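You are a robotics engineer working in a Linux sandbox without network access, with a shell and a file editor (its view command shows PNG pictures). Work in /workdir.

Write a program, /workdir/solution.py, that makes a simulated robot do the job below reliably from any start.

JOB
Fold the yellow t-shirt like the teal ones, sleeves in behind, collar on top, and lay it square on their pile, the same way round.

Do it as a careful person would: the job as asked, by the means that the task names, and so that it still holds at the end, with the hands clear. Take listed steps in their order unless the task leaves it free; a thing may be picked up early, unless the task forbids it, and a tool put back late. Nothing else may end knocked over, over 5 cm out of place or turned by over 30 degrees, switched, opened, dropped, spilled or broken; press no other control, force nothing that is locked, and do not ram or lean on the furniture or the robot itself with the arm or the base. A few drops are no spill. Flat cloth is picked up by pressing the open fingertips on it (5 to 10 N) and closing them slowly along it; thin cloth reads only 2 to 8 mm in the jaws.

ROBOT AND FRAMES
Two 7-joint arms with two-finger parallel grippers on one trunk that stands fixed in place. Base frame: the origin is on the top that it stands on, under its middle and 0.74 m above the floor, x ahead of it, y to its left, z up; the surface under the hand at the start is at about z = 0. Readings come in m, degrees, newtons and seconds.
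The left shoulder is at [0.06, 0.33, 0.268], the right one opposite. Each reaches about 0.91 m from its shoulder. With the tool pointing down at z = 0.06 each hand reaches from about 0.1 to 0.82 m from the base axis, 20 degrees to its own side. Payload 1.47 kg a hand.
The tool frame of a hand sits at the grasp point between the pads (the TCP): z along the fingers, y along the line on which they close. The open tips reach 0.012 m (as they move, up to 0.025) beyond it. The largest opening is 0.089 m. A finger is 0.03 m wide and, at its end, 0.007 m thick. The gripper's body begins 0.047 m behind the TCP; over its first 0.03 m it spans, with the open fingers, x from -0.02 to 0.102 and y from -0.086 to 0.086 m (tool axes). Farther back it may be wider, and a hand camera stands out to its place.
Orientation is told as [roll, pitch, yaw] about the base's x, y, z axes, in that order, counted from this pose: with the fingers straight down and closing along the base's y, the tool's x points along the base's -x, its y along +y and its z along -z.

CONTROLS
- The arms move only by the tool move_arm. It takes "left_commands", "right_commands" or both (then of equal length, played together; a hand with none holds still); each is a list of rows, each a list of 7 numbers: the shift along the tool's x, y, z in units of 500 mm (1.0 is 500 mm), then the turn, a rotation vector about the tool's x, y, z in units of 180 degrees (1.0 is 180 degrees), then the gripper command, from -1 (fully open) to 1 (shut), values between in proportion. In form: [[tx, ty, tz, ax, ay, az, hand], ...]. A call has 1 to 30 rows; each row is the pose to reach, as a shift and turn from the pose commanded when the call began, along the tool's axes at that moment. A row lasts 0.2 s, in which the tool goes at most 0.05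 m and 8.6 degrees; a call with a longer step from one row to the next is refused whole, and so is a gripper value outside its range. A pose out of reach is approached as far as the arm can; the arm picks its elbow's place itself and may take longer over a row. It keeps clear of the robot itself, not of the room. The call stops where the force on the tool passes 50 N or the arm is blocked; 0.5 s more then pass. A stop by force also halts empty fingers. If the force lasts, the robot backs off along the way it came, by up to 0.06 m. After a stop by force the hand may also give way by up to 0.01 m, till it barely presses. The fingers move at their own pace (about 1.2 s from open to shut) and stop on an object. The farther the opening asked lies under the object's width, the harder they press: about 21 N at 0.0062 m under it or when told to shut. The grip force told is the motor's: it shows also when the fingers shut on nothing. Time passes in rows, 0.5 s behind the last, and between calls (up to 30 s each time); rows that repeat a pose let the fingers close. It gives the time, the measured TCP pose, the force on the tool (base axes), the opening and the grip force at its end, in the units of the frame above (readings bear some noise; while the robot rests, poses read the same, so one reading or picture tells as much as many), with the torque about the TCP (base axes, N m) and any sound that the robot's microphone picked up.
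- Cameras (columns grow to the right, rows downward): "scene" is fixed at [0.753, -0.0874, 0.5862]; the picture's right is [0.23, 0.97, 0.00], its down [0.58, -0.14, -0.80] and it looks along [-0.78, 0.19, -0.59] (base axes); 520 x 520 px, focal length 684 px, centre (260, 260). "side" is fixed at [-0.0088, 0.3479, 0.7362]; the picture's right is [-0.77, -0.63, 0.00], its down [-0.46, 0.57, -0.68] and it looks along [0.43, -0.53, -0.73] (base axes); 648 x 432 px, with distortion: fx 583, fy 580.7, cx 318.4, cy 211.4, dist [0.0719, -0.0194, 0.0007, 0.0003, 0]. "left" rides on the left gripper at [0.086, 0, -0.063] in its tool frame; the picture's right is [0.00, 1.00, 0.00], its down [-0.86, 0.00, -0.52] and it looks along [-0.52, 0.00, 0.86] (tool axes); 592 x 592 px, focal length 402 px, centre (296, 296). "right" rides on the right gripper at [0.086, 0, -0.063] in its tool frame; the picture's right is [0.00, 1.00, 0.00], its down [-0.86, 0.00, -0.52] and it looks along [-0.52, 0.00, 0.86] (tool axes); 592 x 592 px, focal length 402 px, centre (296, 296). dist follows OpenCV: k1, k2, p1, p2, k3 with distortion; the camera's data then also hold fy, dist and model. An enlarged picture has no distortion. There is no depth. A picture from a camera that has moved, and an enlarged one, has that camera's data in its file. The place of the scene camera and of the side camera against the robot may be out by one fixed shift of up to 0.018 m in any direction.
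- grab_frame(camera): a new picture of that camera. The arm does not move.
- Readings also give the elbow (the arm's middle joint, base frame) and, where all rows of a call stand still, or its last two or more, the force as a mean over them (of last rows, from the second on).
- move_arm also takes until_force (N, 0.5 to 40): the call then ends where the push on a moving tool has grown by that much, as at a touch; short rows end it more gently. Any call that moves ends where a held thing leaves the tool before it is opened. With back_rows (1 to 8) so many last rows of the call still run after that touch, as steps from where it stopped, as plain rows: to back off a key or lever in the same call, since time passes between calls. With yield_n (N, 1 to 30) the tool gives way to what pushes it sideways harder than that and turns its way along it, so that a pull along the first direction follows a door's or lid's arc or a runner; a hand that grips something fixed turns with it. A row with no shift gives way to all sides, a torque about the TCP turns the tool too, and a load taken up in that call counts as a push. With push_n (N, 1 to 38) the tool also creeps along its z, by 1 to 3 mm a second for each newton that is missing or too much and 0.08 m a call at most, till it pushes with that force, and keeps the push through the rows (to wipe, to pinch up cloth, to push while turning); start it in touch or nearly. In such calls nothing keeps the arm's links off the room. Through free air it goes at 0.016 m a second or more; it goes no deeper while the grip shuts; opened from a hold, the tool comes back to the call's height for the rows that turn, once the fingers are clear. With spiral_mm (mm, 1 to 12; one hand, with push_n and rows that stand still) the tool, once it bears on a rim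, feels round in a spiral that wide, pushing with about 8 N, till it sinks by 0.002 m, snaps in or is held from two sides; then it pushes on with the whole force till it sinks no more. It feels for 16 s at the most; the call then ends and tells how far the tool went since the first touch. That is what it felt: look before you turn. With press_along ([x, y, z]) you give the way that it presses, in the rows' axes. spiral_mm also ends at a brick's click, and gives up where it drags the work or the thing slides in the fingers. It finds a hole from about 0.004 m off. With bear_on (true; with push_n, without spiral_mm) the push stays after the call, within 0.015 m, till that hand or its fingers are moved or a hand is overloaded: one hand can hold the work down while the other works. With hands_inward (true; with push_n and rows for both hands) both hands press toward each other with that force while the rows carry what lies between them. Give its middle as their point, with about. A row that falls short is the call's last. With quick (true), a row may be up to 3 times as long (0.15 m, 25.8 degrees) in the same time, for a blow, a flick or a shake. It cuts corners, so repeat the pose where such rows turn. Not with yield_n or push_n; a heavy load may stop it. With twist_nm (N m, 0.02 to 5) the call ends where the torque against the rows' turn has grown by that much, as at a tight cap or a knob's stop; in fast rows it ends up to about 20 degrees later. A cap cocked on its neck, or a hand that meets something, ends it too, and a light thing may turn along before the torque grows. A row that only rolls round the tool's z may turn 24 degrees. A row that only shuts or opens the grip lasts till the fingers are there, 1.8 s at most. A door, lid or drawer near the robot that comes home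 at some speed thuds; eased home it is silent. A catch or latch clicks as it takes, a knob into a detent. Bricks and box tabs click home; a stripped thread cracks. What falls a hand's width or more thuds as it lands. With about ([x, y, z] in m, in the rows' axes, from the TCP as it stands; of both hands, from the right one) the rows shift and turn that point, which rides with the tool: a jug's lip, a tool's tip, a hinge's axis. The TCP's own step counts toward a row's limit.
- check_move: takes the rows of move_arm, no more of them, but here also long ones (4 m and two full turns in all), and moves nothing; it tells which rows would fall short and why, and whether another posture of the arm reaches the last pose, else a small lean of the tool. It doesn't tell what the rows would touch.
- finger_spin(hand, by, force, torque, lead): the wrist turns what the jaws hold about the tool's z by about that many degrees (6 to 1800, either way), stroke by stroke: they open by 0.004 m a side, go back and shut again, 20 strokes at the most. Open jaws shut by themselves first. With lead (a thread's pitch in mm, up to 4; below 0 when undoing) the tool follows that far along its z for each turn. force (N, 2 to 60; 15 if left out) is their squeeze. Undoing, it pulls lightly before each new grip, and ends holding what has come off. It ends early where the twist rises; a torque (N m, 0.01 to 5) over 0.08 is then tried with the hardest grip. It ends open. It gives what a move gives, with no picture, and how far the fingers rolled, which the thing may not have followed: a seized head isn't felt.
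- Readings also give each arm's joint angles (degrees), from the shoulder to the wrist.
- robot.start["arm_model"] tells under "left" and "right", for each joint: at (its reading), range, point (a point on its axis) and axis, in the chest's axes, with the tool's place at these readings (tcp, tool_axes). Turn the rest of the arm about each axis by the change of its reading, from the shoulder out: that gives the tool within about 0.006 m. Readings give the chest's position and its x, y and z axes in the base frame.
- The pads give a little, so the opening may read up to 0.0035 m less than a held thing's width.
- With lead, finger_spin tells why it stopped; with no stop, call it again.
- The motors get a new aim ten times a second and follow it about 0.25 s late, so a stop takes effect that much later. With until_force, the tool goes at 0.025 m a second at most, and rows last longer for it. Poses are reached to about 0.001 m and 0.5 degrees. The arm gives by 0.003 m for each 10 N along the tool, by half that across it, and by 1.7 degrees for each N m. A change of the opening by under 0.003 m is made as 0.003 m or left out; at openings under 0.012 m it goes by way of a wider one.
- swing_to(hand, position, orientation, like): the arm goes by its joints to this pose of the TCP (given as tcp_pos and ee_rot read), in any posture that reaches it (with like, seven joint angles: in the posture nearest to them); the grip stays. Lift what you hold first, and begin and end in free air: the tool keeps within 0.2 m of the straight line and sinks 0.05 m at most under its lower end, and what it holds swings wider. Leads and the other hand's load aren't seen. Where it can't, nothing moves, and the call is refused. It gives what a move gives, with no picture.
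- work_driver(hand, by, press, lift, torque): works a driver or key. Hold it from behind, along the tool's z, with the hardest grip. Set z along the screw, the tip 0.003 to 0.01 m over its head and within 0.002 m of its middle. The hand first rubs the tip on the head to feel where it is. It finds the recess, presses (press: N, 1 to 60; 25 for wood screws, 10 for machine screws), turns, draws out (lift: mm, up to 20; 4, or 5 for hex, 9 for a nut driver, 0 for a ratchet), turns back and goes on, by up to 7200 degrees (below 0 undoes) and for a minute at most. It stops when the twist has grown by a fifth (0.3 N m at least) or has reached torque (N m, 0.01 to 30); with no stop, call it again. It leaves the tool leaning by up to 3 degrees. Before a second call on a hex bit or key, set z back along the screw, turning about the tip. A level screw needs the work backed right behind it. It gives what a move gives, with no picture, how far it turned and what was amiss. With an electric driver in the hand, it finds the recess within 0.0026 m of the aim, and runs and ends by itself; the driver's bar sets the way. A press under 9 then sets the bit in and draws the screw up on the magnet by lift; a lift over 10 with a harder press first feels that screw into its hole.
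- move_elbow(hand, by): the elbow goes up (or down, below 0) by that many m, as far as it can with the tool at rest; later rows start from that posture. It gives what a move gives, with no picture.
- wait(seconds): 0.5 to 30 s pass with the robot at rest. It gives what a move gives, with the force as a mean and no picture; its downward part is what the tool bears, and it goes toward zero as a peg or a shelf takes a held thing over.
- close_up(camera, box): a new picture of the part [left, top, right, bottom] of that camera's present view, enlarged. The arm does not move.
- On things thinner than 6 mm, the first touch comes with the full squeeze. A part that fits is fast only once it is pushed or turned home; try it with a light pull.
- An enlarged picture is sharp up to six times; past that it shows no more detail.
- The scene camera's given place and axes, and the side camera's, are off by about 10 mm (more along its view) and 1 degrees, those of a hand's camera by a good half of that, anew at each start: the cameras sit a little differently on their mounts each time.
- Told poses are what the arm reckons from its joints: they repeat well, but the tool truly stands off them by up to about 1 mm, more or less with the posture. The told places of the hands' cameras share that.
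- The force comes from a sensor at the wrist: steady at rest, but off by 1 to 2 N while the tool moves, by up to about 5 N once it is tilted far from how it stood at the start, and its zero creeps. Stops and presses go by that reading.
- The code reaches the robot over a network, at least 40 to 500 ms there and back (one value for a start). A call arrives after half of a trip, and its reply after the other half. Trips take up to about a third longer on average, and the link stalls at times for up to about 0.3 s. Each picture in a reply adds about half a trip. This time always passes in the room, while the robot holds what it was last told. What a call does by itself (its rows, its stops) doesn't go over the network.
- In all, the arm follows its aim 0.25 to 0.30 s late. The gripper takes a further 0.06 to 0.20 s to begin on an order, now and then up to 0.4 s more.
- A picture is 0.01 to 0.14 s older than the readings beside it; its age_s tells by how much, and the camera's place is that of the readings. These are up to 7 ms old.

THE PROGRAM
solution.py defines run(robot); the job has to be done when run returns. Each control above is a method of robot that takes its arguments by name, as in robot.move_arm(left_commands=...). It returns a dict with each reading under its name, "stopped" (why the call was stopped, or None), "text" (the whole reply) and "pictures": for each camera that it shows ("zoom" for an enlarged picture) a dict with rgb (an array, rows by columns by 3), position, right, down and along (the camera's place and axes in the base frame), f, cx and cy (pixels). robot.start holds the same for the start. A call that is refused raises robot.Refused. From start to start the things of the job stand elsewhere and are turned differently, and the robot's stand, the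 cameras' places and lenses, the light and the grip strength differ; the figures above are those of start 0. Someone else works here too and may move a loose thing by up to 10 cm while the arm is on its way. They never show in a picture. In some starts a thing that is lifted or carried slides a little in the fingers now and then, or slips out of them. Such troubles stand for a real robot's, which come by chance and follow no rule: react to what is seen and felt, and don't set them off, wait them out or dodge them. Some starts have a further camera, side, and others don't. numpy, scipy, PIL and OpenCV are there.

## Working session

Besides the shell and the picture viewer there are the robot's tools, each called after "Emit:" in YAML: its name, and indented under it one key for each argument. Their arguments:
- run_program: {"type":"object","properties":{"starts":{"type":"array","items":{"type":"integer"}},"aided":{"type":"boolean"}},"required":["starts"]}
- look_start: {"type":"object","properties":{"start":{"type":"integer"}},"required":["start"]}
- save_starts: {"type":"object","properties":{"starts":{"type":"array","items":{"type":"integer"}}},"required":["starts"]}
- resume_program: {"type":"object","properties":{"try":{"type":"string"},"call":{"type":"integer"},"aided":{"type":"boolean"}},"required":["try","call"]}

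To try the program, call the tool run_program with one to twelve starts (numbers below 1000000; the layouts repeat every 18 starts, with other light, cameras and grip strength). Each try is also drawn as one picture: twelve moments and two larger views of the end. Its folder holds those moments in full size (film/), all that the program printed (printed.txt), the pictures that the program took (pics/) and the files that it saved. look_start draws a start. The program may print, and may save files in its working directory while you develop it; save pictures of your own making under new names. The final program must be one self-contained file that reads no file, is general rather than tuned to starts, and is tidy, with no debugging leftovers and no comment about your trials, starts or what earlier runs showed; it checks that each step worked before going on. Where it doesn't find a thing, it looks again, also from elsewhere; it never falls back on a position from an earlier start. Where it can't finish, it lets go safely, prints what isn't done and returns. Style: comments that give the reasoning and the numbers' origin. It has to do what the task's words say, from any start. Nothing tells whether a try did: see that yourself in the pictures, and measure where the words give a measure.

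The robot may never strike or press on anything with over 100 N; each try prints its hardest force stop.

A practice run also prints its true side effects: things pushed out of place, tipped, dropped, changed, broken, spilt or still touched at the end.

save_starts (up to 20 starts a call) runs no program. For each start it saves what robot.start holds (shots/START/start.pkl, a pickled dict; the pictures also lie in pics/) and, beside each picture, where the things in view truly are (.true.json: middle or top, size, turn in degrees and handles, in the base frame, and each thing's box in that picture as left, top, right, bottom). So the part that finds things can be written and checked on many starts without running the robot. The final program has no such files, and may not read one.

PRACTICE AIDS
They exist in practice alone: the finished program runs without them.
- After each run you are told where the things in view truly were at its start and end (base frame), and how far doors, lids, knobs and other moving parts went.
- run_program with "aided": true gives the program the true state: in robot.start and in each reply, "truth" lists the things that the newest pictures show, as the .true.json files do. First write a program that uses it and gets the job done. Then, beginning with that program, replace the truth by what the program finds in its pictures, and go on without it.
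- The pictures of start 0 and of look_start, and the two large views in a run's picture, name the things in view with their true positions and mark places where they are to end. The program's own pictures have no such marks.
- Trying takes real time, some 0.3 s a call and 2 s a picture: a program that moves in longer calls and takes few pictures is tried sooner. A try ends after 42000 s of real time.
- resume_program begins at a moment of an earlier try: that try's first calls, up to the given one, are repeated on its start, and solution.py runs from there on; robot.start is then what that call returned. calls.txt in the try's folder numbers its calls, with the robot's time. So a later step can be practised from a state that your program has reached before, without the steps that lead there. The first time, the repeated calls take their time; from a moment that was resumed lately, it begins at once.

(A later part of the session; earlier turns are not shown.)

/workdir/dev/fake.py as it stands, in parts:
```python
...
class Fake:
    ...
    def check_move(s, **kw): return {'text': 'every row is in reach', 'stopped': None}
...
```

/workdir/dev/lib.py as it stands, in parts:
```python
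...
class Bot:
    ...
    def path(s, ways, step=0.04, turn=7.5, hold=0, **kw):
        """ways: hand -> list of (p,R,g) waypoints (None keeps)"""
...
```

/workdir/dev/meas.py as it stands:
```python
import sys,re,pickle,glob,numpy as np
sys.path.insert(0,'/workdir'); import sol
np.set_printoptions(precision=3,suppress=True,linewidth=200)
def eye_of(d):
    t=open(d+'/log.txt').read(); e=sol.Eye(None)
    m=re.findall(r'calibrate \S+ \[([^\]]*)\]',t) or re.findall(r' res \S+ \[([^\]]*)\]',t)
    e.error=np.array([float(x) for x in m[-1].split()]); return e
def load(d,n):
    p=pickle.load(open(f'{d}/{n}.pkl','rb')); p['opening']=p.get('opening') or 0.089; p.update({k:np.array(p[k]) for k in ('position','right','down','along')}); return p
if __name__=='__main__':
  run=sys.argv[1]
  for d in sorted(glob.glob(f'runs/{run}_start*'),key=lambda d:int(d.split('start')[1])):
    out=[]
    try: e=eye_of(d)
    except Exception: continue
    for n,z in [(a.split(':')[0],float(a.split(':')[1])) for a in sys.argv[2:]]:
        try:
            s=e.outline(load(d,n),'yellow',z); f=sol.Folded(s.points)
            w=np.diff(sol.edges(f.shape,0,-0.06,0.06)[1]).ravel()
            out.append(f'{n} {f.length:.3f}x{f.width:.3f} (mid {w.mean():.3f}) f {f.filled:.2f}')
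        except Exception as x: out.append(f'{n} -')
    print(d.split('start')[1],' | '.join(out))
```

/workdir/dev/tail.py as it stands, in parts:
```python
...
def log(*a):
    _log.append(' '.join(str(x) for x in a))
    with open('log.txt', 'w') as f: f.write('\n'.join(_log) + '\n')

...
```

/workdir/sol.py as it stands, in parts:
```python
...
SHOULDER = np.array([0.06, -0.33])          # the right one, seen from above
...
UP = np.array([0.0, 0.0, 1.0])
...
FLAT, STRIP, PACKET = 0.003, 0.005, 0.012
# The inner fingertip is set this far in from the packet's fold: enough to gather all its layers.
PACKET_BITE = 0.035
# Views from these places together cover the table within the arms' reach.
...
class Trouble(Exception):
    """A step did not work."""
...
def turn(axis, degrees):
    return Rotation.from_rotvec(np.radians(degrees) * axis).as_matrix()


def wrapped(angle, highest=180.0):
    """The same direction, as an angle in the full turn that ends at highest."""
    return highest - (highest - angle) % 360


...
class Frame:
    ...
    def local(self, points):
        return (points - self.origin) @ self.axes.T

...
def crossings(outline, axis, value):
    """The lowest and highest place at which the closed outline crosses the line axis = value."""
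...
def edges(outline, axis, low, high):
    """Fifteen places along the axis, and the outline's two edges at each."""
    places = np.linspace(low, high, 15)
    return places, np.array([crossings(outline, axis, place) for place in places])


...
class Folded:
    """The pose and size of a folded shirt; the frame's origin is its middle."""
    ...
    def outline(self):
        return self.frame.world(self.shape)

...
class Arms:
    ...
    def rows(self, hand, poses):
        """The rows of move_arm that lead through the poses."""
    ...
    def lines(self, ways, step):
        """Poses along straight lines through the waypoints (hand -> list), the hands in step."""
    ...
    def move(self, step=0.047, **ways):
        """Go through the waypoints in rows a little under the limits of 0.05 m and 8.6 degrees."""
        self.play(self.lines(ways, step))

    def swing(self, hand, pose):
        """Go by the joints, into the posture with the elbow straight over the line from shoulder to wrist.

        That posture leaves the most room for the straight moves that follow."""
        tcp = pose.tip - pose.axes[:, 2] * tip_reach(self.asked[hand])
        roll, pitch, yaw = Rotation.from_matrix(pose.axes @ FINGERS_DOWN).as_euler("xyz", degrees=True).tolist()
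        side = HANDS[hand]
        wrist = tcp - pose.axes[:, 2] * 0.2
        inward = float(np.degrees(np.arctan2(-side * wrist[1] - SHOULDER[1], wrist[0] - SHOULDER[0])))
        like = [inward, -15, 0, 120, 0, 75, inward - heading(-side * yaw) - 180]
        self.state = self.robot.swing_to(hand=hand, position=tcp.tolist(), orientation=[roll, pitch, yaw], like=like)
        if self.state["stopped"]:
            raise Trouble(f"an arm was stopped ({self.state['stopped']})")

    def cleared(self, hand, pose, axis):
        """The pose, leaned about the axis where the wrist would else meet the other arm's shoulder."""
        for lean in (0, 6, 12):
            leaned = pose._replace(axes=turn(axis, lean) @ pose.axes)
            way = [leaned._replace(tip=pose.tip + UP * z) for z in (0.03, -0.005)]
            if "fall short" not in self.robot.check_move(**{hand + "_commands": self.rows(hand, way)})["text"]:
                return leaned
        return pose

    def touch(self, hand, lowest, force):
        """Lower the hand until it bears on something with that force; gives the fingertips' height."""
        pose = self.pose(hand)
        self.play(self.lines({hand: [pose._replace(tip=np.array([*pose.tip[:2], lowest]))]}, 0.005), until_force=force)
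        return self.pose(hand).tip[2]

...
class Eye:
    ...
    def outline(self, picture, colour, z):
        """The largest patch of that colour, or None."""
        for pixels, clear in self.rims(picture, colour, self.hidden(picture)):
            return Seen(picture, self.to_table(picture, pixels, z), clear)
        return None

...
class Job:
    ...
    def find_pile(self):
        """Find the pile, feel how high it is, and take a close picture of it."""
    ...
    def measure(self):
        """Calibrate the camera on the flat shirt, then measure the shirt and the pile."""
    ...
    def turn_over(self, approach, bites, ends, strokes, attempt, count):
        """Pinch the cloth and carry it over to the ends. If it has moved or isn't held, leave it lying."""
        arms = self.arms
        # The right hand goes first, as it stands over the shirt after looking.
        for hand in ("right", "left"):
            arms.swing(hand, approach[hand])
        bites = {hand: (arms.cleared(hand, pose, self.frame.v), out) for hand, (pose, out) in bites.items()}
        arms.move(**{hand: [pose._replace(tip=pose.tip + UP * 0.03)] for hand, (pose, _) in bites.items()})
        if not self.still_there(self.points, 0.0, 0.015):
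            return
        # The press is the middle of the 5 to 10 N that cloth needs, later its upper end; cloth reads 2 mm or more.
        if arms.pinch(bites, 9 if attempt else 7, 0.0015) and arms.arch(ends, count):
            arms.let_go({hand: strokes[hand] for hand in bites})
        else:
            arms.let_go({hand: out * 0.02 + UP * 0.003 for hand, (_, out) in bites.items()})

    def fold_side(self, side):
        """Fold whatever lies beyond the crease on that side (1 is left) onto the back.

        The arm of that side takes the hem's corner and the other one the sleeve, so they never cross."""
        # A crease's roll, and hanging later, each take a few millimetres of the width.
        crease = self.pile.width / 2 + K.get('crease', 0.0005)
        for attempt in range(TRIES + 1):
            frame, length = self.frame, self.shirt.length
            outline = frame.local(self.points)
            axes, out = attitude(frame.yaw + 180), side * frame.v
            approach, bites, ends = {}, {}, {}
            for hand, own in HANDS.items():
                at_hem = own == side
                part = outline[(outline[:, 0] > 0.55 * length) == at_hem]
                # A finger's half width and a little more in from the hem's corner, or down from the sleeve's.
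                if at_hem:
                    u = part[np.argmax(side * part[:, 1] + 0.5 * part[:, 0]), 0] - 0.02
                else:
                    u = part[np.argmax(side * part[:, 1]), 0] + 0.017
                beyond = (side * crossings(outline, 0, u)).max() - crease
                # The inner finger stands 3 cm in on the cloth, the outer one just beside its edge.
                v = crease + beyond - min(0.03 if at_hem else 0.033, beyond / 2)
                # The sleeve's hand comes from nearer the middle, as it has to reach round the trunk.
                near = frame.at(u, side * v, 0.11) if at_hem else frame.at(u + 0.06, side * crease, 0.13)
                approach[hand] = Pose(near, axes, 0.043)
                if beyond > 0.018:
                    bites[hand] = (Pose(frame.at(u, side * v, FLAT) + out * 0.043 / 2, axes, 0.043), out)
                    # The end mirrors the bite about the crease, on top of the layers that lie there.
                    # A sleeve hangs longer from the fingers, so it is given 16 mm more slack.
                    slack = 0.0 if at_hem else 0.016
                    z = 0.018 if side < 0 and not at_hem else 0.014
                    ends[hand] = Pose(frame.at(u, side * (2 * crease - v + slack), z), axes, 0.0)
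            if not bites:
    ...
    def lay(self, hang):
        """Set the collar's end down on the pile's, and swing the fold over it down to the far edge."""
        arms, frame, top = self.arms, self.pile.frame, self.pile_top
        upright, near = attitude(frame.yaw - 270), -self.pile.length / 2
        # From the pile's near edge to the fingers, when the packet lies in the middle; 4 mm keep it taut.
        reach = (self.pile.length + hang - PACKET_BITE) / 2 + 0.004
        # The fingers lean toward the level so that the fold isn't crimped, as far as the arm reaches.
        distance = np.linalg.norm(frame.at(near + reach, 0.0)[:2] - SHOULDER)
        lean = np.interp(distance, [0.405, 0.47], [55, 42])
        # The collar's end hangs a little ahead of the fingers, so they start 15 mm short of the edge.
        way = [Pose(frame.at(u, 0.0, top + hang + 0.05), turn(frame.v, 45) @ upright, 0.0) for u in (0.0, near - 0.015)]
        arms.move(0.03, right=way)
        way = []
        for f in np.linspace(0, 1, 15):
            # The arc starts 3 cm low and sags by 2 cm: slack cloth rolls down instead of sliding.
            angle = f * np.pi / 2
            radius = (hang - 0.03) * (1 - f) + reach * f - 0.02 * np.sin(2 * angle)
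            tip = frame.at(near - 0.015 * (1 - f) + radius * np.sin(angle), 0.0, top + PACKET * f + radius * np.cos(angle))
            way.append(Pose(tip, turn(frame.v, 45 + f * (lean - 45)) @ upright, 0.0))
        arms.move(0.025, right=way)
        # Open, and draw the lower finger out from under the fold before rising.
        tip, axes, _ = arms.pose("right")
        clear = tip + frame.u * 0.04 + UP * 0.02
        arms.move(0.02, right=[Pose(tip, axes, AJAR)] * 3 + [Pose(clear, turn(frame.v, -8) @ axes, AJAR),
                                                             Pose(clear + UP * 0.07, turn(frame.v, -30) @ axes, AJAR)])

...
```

View /workdir/view/a.png

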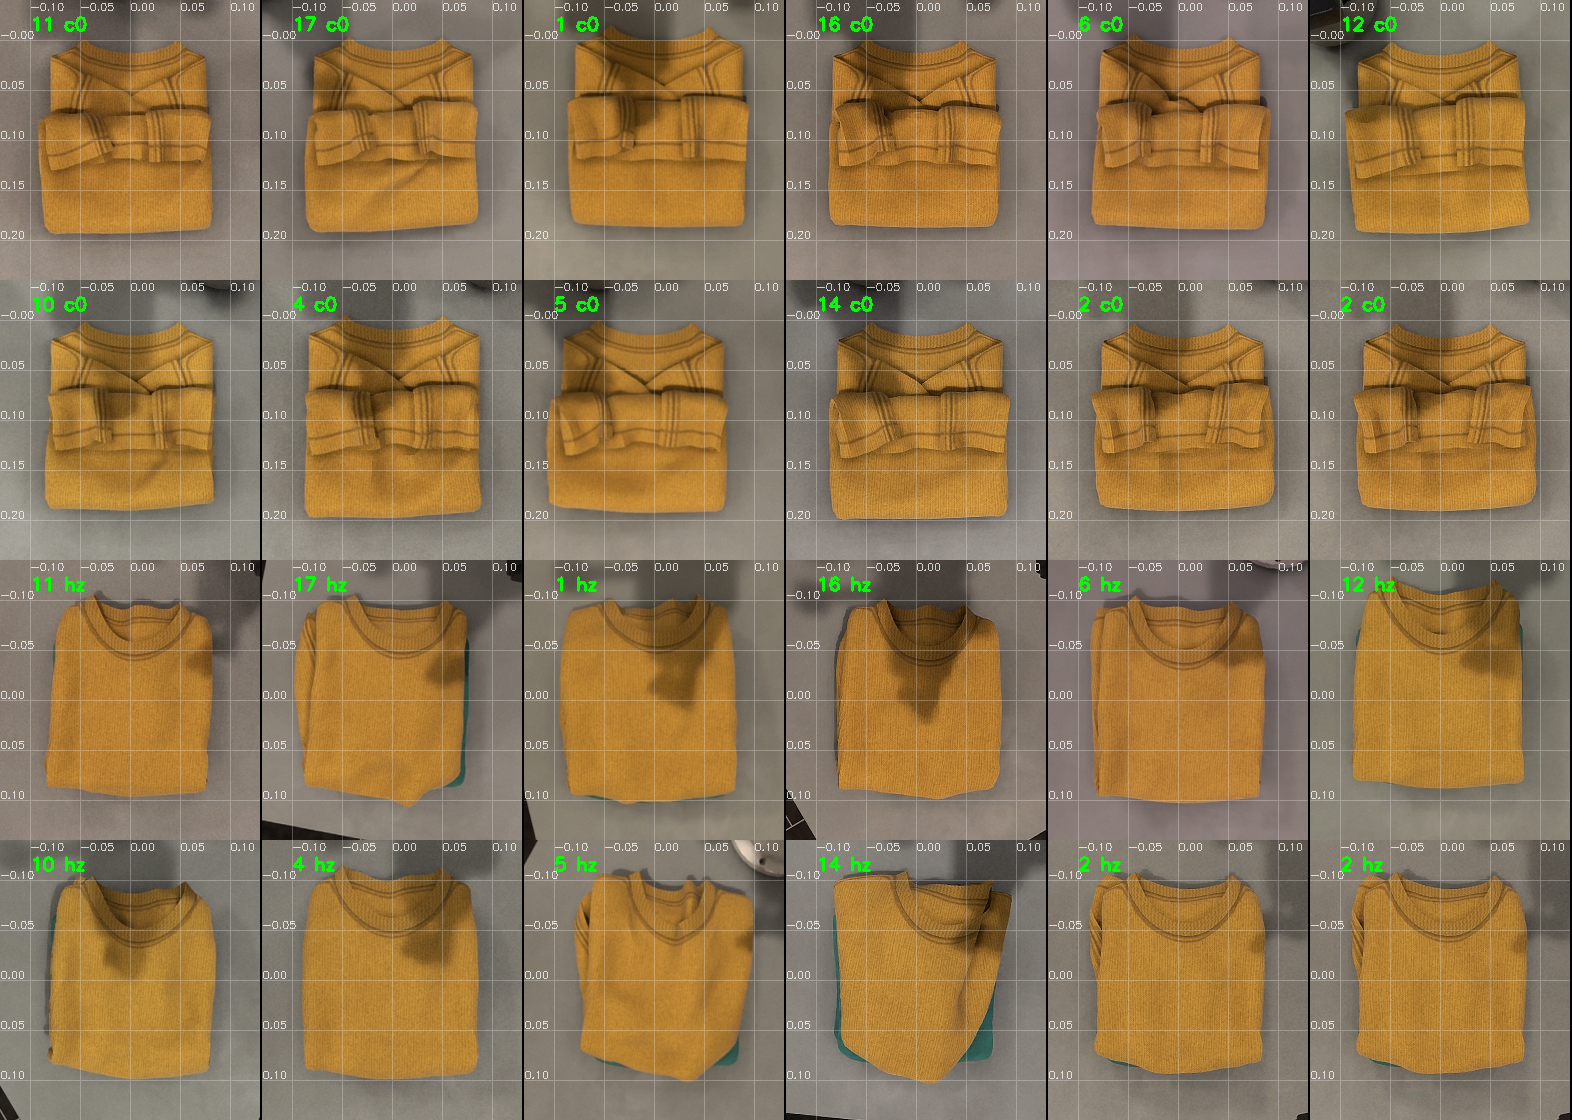

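```bash
cd /workdir; python3 - <<'E'
s=open('sol.py').read()
s=s.replace("PACKET_BITE = 0.035","PACKET_BITE = 0.05")
s=s.replace("def swing(self, hand, pose):","def swing(self, hand, pose, splay=0.0):")
s=s.replace("like = [inward, -15, 0, 120, 0, 75,","like = [inward - splay, -15, splay, 120, 0, 75,")
open('sol.py','w').write(s)
E
cat > dev/x8.py <<'E'
import re
def probe(self, approach, bites, ends, strokes, attempt, count):
    arms = self.arms; r = arms.robot; f = self.frame
    pose, out = bites['right']
    for splay, lsplay in ((0, 0), (25, 0), (45, 0), (45, -25), (65, 0)):
        arms.swing('right', approach['right'], splay); arms.swing('left', approach['left'], lsplay)
        try: arms.move(left=[bites['left'][0]._replace(tip=bites['left'][0].tip + UP * 0.02)], right=[pose._replace(tip=pose.tip + UP * 0.06 + f.u * 0.03 - out * 0.02)])
        except Trouble as e: log('CHECK', splay, e)
        o = f'CHECK splay {splay} {lsplay} r {arms.state["right_joint angles"][:4]} l {arms.state["left_joint angles"][:4]}'
        for lean, roll, shift in ((0, 0, 0), (6, 0, 0), (12, 0, 0), (0, 0, 0.02), (6, 0, 0.02), (6, 4, 0.01), (12, 0, 0.02)):
            p = pose._replace(axes=turn(f.v, lean) @ turn(f.u, roll) @ pose.axes, tip=pose.tip + f.u * shift - out * shift * 0.6)
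            way = arms.lines({'right': [p._replace(tip=p.tip + UP * 0.03), p._replace(tip=p.tip - UP * 0.08)]}, 0.008)['right'][:30]
            t = r.r.check_move(right_commands=arms.rows('right', way))['text']
            m = re.search(r'row (\d+): the arm would (.*?);', t)
            o += f'\n     CHECK lean {lean} roll {roll} shift {shift}: ' + (f'{way[int(m[1]) - 1].tip[2]:.3f} {m[2]}' if m else t[:60])
        log(o)
        arms.move(**{h: [approach[h]] for h in approach})
    raise Trouble('next')
Job.turn_over = probe
def _run(robot):
    job = Job(robot); job.find_pile(); job.measure()
    try: job.fold_side(1)
    except Trouble as e: pass
E
cat sol.py dev/tail.py dev/x8.py > solution.py
```

```text
(no output)
```

Emit:
run_program:
  starts: [13,3]
  aided: true

```text
start 13: the program ran to its end; ended at 73 s after 70 calls; force stops 0; side effects: none; picture: runs/010_start13/film.png
truly, at the start (base frame, m): yellow t-shirt middle [0.255, 0.021, 0.002], its own corners (two of the hem, then the upper outer ends) [[0.417, 0.217, 0.002], [0.491, -0.075, 0.003], [0.213, -0.227, 0.003], [0.101, 0.219, 0.003]], the middle of its top edge [0.081, -0.023, 0.002], 100% lying open; folded teal t-shirt middle [0.326, -0.374, 0.03], turned 67.0 degrees; folded teal t-shirt middle [0.323, -0.376, 0.01], turned 64.0 degrees; shelf pin box middle [0.39, 0.505, 0.009], turned 174.0 degrees
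truly, at the end (base frame, m): yellow t-shirt middle [0.255, 0.021, 0.002], its own corners (two of the hem, then the upper outer ends) [[0.417, 0.217, 0.002], [0.491, -0.075, 0.003], [0.213, -0.227, 0.003], [0.101, 0.219, 0.003]], the middle of its top edge [0.081, -0.023, 0.002], 100% lying open; shelf pin box middle [0.39, 0.505, 0.009], turned 174.0 degrees; wax tin middle [0.25, 0.57, 0.009], turned 78.0 degrees
truly, parts that move: brown mailer left lid wing turns from 90 (shut) to 0 (open) degrees: 0 at the start, 0 to 0 on the way, 0 at the end

start 3: the program ran to its end; ended at 63 s after 70 calls; force stops 0; side effects: none; picture: runs/010_start3/film.png
truly, at the start (base frame, m): yellow t-shirt middle [0.27, 0.044, 0.002], its own corners (two of the hem, then the upper outer ends) [[0.459, 0.215, 0.002], [0.489, -0.085, 0.003], [0.193, -0.195, 0.003], [0.146, 0.263, 0.003]], the middle of its top edge [0.091, 0.026, 0.002], 100% lying open; folded teal t-shirt middle [0.391, -0.335, 0.03], turned 85.0 degrees; folded teal t-shirt middle [0.386, -0.34, 0.01], turned 83.0 degrees
truly, at the end (base frame, m): yellow t-shirt middle [0.27, 0.044, 0.002], its own corners (two of the hem, then the upper outer ends) [[0.459, 0.215, 0.002], [0.489, -0.085, 0.003], [0.193, -0.195, 0.003], [0.146, 0.263, 0.003]], the middle of its top edge [0.091, 0.026, 0.002], 100% lying open
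```

```bash
cd /workdir; for s in 13 3; do grep -E "CHECK|!!|REF" runs/010_start$s/log.txt | sed 's/ *CHECK//; s/lean //; s/roll //; s/shift //; s/meet the //' | tr '\n' ';' | sed 's/; splay/\nsplay/g'; echo; done
```

```text
 splay 0 0 r [72.4, 23.4, 6.6, 111.1] l [-5.5, 1.4, 26.1, 150.7]; 0 0 0: 0.043 other arm; 6 0 0: 0.017 robot's body; 12 0 0: every row is in reach; 0 0 0.02: every row is in reach; 6 0 0.02: every row is in reach; 6 4 0.01: every row is in reach; 12 0 0.02: every row is in reach
splay 25 0 r [70.8, 23.3, 8.2, 111.0] l [15.5, 1.0, 5.4, 151.0]; 0 0 0: 0.017 robot's body; 6 0 0: 0.017 robot's body; 12 0 0: every row is in reach; 0 0 0.02: every row is in reach; 6 0 0.02: every row is in reach; 6 4 0.01: every row is in reach; 12 0 0.02: every row is in reach
splay 45 0 r [57.6, 24.8, 22.7, 110.8] l [15.1, 1.2, 5.8, 150.9]; 0 0 0: 0.017 robot's body; 6 0 0: 0.017 robot's body; 12 0 0: every row is in reach; 0 0 0.02: every row is in reach; 6 0 0.02: every row is in reach; 6 4 0.01: every row is in reach; 12 0 0.02: every row is in reach
splay 45 -25 r [56.5, 25.0, 23.8, 110.9] l [14.6, 1.1, 6.2, 151.0]; 0 0 0: 0.017 robot's body; 6 0 0: 0.017 robot's body; 12 0 0: every row is in reach; 0 0 0.02: every row is in reach; 6 0 0.02: every row is in reach; 6 4 0.01: every row is in reach; 12 0 0.02: every row is in reach
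splay 65 0 r [43.7, 28.5, 38.2, 110.4] l [14.3, 1.4, 6.5, 150.5]; 0 0 0: 0.017 robot's body; 6 0 0: 0.017 robot's body; 12 0 0: every row is in reach; 0 0 0.02: every row is in reach; 6 0 0.02: every row is in reach; 6 4 0.01: every row is in reach; 12 0 0.02: every row is in reach;  !! fold_side Trouble('next');
 splay 0 0 r [71.2, 30.7, 4.9, 99.3] l [18.4, 6.7, 0.3, 143.6]; 0 0 0: every row is in reach; 6 0 0: every row is in reach; 12 0 0: every row is in reach; 0 0 0.02: every row is in reach; 6 0 0.02: every row is in reach; 6 4 0.01: every row is in reach; 12 0 0.02: every row is in reach
splay 25 0 r [70.1, 30.7, 6.0, 99.4] l [18.0, 6.8, 0.7, 143.4]; 0 0 0: every row is in reach; 6 0 0: every row is in reach; 12 0 0: every row is in reach; 0 0 0.02: every row is in reach; 6 0 0.02: every row is in reach; 6 4 0.01: every row is in reach; 12 0 0.02: every row is in reach
splay 45 0 r [57.5, 32.5, 20.8, 98.8] l [17.5, 6.8, 1.1, 143.8]; 0 0 0: every row is in reach; 6 0 0: every row is in reach; 12 0 0: every row is in reach; 0 0 0.02: every row is in reach; 6 0 0.02: every row is in reach; 6 4 0.01: every row is in reach; 12 0 0.02: every row is in reach
splay 45 -25 r [57.1, 32.4, 21.4, 99.1] l [17.2, 6.6, 1.6, 143.7]; 0 0 0: every row is in reach; 6 0 0: every row is in reach; 12 0 0: every row is in reach; 0 0 0.02: every row is in reach; 6 0 0.02: every row is in reach; 6 4 0.01: every row is in reach; 12 0 0.02: every row is in reach
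splay 65 0 r [46.6, 35.7, 34.3, 98.6] l [16.8, 6.8, 1.9, 143.7]; 0 0 0: every row is in reach; 6 0 0: every row is in reach; 12 0 0: every row is in reach; 0 0 0.02: every row is in reach; 6 0 0.02: every row is in reach; 6 4 0.01: every row is in reach; 12 0 0.02: every row is in reach;  !! fold_side Trouble('next');
```

```bash
cd /workdir; python3 - <<'E'
s=open('sol.py').read()
s=s.replace("def swing(self, hand, pose, splay=0.0):","def swing(self, hand, pose):")
s=s.replace("like = [inward - splay, -15, splay, 120, 0, 75,","like = [inward, -15, 0, 120, 0, 75,")
a=s.index('    def cleared('); b=s.index('    def touch(')
s=s[:a]+s[b:]
s=s.replace('''        bites = {hand: (arms.cleared(hand, pose, self.frame.v), out) for hand, (pose, out) in bites.items()}
''','')
s=s.replace('''                    u = part[np.argmax(side * part[:, 1]), 0] + 0.017
''','''                    u = part[np.argmax(side * part[:, 1]), 0] + 0.017
                    # The gripper's body stands out 0.075 m beyond the cuff, and has to miss the other
                    # arm's foot, which is as much in radius; so the bite may have to move down the cuff.
                    foot = frame.local(SHOULDER * [1, -side]) * [1, side]
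                    while np.hypot(*([u - 0.02, (side * crossings(outline, 0, u)).max() + 0.075] - foot)) < 0.072:
                        u += 0.005
''')
open('sol.py','w').write(s)
E
cat > dev/edg.py <<'E'
import sys; sys.path.insert(0,'dev')
from meas import *
from sol import *
run=sys.argv[1]
for d in sorted(glob.glob(f'runs/{run}_start*'),key=lambda d:int(d.split('start')[1])):
    try: e=eye_of(d); p=load(d,'hz')
    except Exception: continue
    P=Folded(e.outline(load(d,'v1'),'teal',0.03).points); F=Folded(e.outline(p,'yellow',0.053).points,P.frame.yaw)
    S=P.frame.local(F.outline())
    def m(x): 
        a=edges(x,1,-0.05,0.05)[1]; b=edges(x,0,-0.05,0.06)[1]
        return np.array([x[:,0].min(),a[:,0].mean(),a[:,1].mean(),x[:,0].max(),x[:,1].min(),b[:,0].mean(),b[:,1].mean(),x[:,1].max()])
    print(d.split('start')[1],f'{F.length:.3f}x{F.width:.3f} f {F.filled:.2f} yaw {wrapped(F.frame.yaw-P.frame.yaw):5.1f}','tips,neck,fold,foldmax,rmax,r,l,lmax mm',np.round((m(S)-m(P.shape))*1000).astype(int))
E
python3 dev/edg.py 009; grep -h "teal t-shirt'" runs/009_start{4,12}/log.txt | cut -c1-200; grep -h ">> measure" runs/009_start{4,12}/log.txt
```

```text
1 0.197x0.169 f 0.90 yaw   2.7 tips,neck,fold,foldmax,rmax,r,l,lmax mm [-16 -12  -8  -6   0   0  -2  -1]
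2 0.202x0.175 f 0.87 yaw   1.9 tips,neck,fold,foldmax,rmax,r,l,lmax mm [-10  -4  -2  -1   0   3   4   4]
4 0.204x0.169 f 0.90 yaw   0.2 tips,neck,fold,foldmax,rmax,r,l,lmax mm [-13 -10  -1   0   3   1  -1  -1]
5 0.210x0.182 f 0.81 yaw  -0.6 tips,neck,fold,foldmax,rmax,r,l,lmax mm [-15  -9  -2   5  -8  -3  -2   3]
6 0.204x0.171 f 0.89 yaw   1.5 tips,neck,fold,foldmax,rmax,r,l,lmax mm [-8 -4  3  3 -1 -1 -1 -1]
10 0.200x0.166 f 0.90 yaw  -2.1 tips,neck,fold,foldmax,rmax,r,l,lmax mm [-7 -2  4  5  3  3 -1  0]
11 0.201x0.165 f 0.90 yaw  -2.8 tips,neck,fold,foldmax,rmax,r,l,lmax mm [-12  -7   1   1  -3   0  -6  -5]
12 0.202x0.166 f 0.89 yaw  -1.7 tips,neck,fold,foldmax,rmax,r,l,lmax mm [-16 -10  -4  -4   0   0  -7  -6]
14 0.206x0.173 f 0.77 yaw  -6.4 tips,neck,fold,foldmax,rmax,r,l,lmax mm [-4 -1  1 12  6  9 -8  7]
16 0.204x0.168 f 0.89 yaw   0.9 tips,neck,fold,foldmax,rmax,r,l,lmax mm [-12  -9  -3  -1   2   1  -2  -2]
17 0.214x0.175 f 0.84 yaw   1.2 tips,neck,fold,foldmax,rmax,r,l,lmax mm [-14  -9   0   8 -11 -10 -11 -10]
{'name': 'folded teal t-shirt', 'centre': [0.345, -0.474, 0.03], 'size': [0.18, 0.199, 0.02], 'yaw': 82.0, 'tilt': 0, 'foot_top_z': [0.02, 0.041]}
{'name': 'folded teal t-shirt', 'centre': [0.375, -0.368, 0.03], 'size': [0.18, 0.199, 0.02], 'yaw': 86.0, 'tilt': 0, 'foot_top_z': [0.02, 0.041]}
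  >> measure shirt [ 0.1069 -0.0829] 12.7 L 0.3840 collar 0.0131 lop 0.0007 pile [ 0.3462 -0.4742] -9.0 0.191x0.172 filled 0.91
  >> measure shirt [0.0805 0.0968] -14.3 L 0.3836 collar 0.0137 lop 0.0006 pile [ 0.3752 -0.3655] -4.0 0.190x0.171 filled 0.91
```

```bash
cd /workdir; python3 - <<'E'
s=open('sol.py').read()
s=s.replace("""when the packet lies in the middle; 4 mm keep it taut.
        reach = (self.pile.length + hang - PACKET_BITE) / 2 + 0.004""","""when the packet lies in the middle; 9 mm keep it taut.
        reach = (self.pile.length + hang - PACKET_BITE) / 2 + 0.009""")
s=s.replace("so they start 15 mm short of the edge","so they start 1 cm short of the edge")
s=s.replace("for u in (0.0, near - 0.015)]","for u in (0.0, near - 0.01)]").replace("near - 0.015 * (1 - f)","near - 0.01 * (1 - f)")
s=s.replace("""        # A crease's roll, and hanging later, each take a few millimetres of the width.
        crease = self.pile.width / 2 + K.get('crease', 0.0005)""","""        crease = self.pile.width / 2""")
s=s.replace("""# The inner fingertip is set this far in from the packet's fold: enough to gather all its layers.""","""# The inner fingertip is set this far in from the packet's fold. That takes in the sleeves' lower
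# ends, which tie the sides together so that they don't droop, and leaves the hem free.""")
open('sol.py','w').write(s)
E
grep -n "K\.\|K\[" sol.py; cat sol.py dev/tail.py > solution.py; python3 dev/fake.py 13 0 12 2>&1 | tail -20; grep -A1 -m1 "push_n" $(python3 dev/fake.py 13 | tail -1 | awk '{print $NF}')/log.txt
```

```text
Done: the shirt is folded and lies square on the pile.
13 ok, t = 140.2 /tmp/tmpm7ta_5po
Done: the shirt is folded and lies square on the pile.
0 ok, t = 139.2 /tmp/tmpmzbt6v9_
Done: the shirt is folded and lies square on the pile.
12 ok, t = 139.0 /tmp/tmpcz1oy3ww
21 move_arm t=38.0 {'push_n': 7} 
      l [0.4033, 0.1835, 0.0285] [0.0, 0.0, -165.9] F [0.0, 0.0, 0.0] op 0.004 j [23.0, 6.1, 0.1, 149.1, -0.0, 24.8, 37.2]
```

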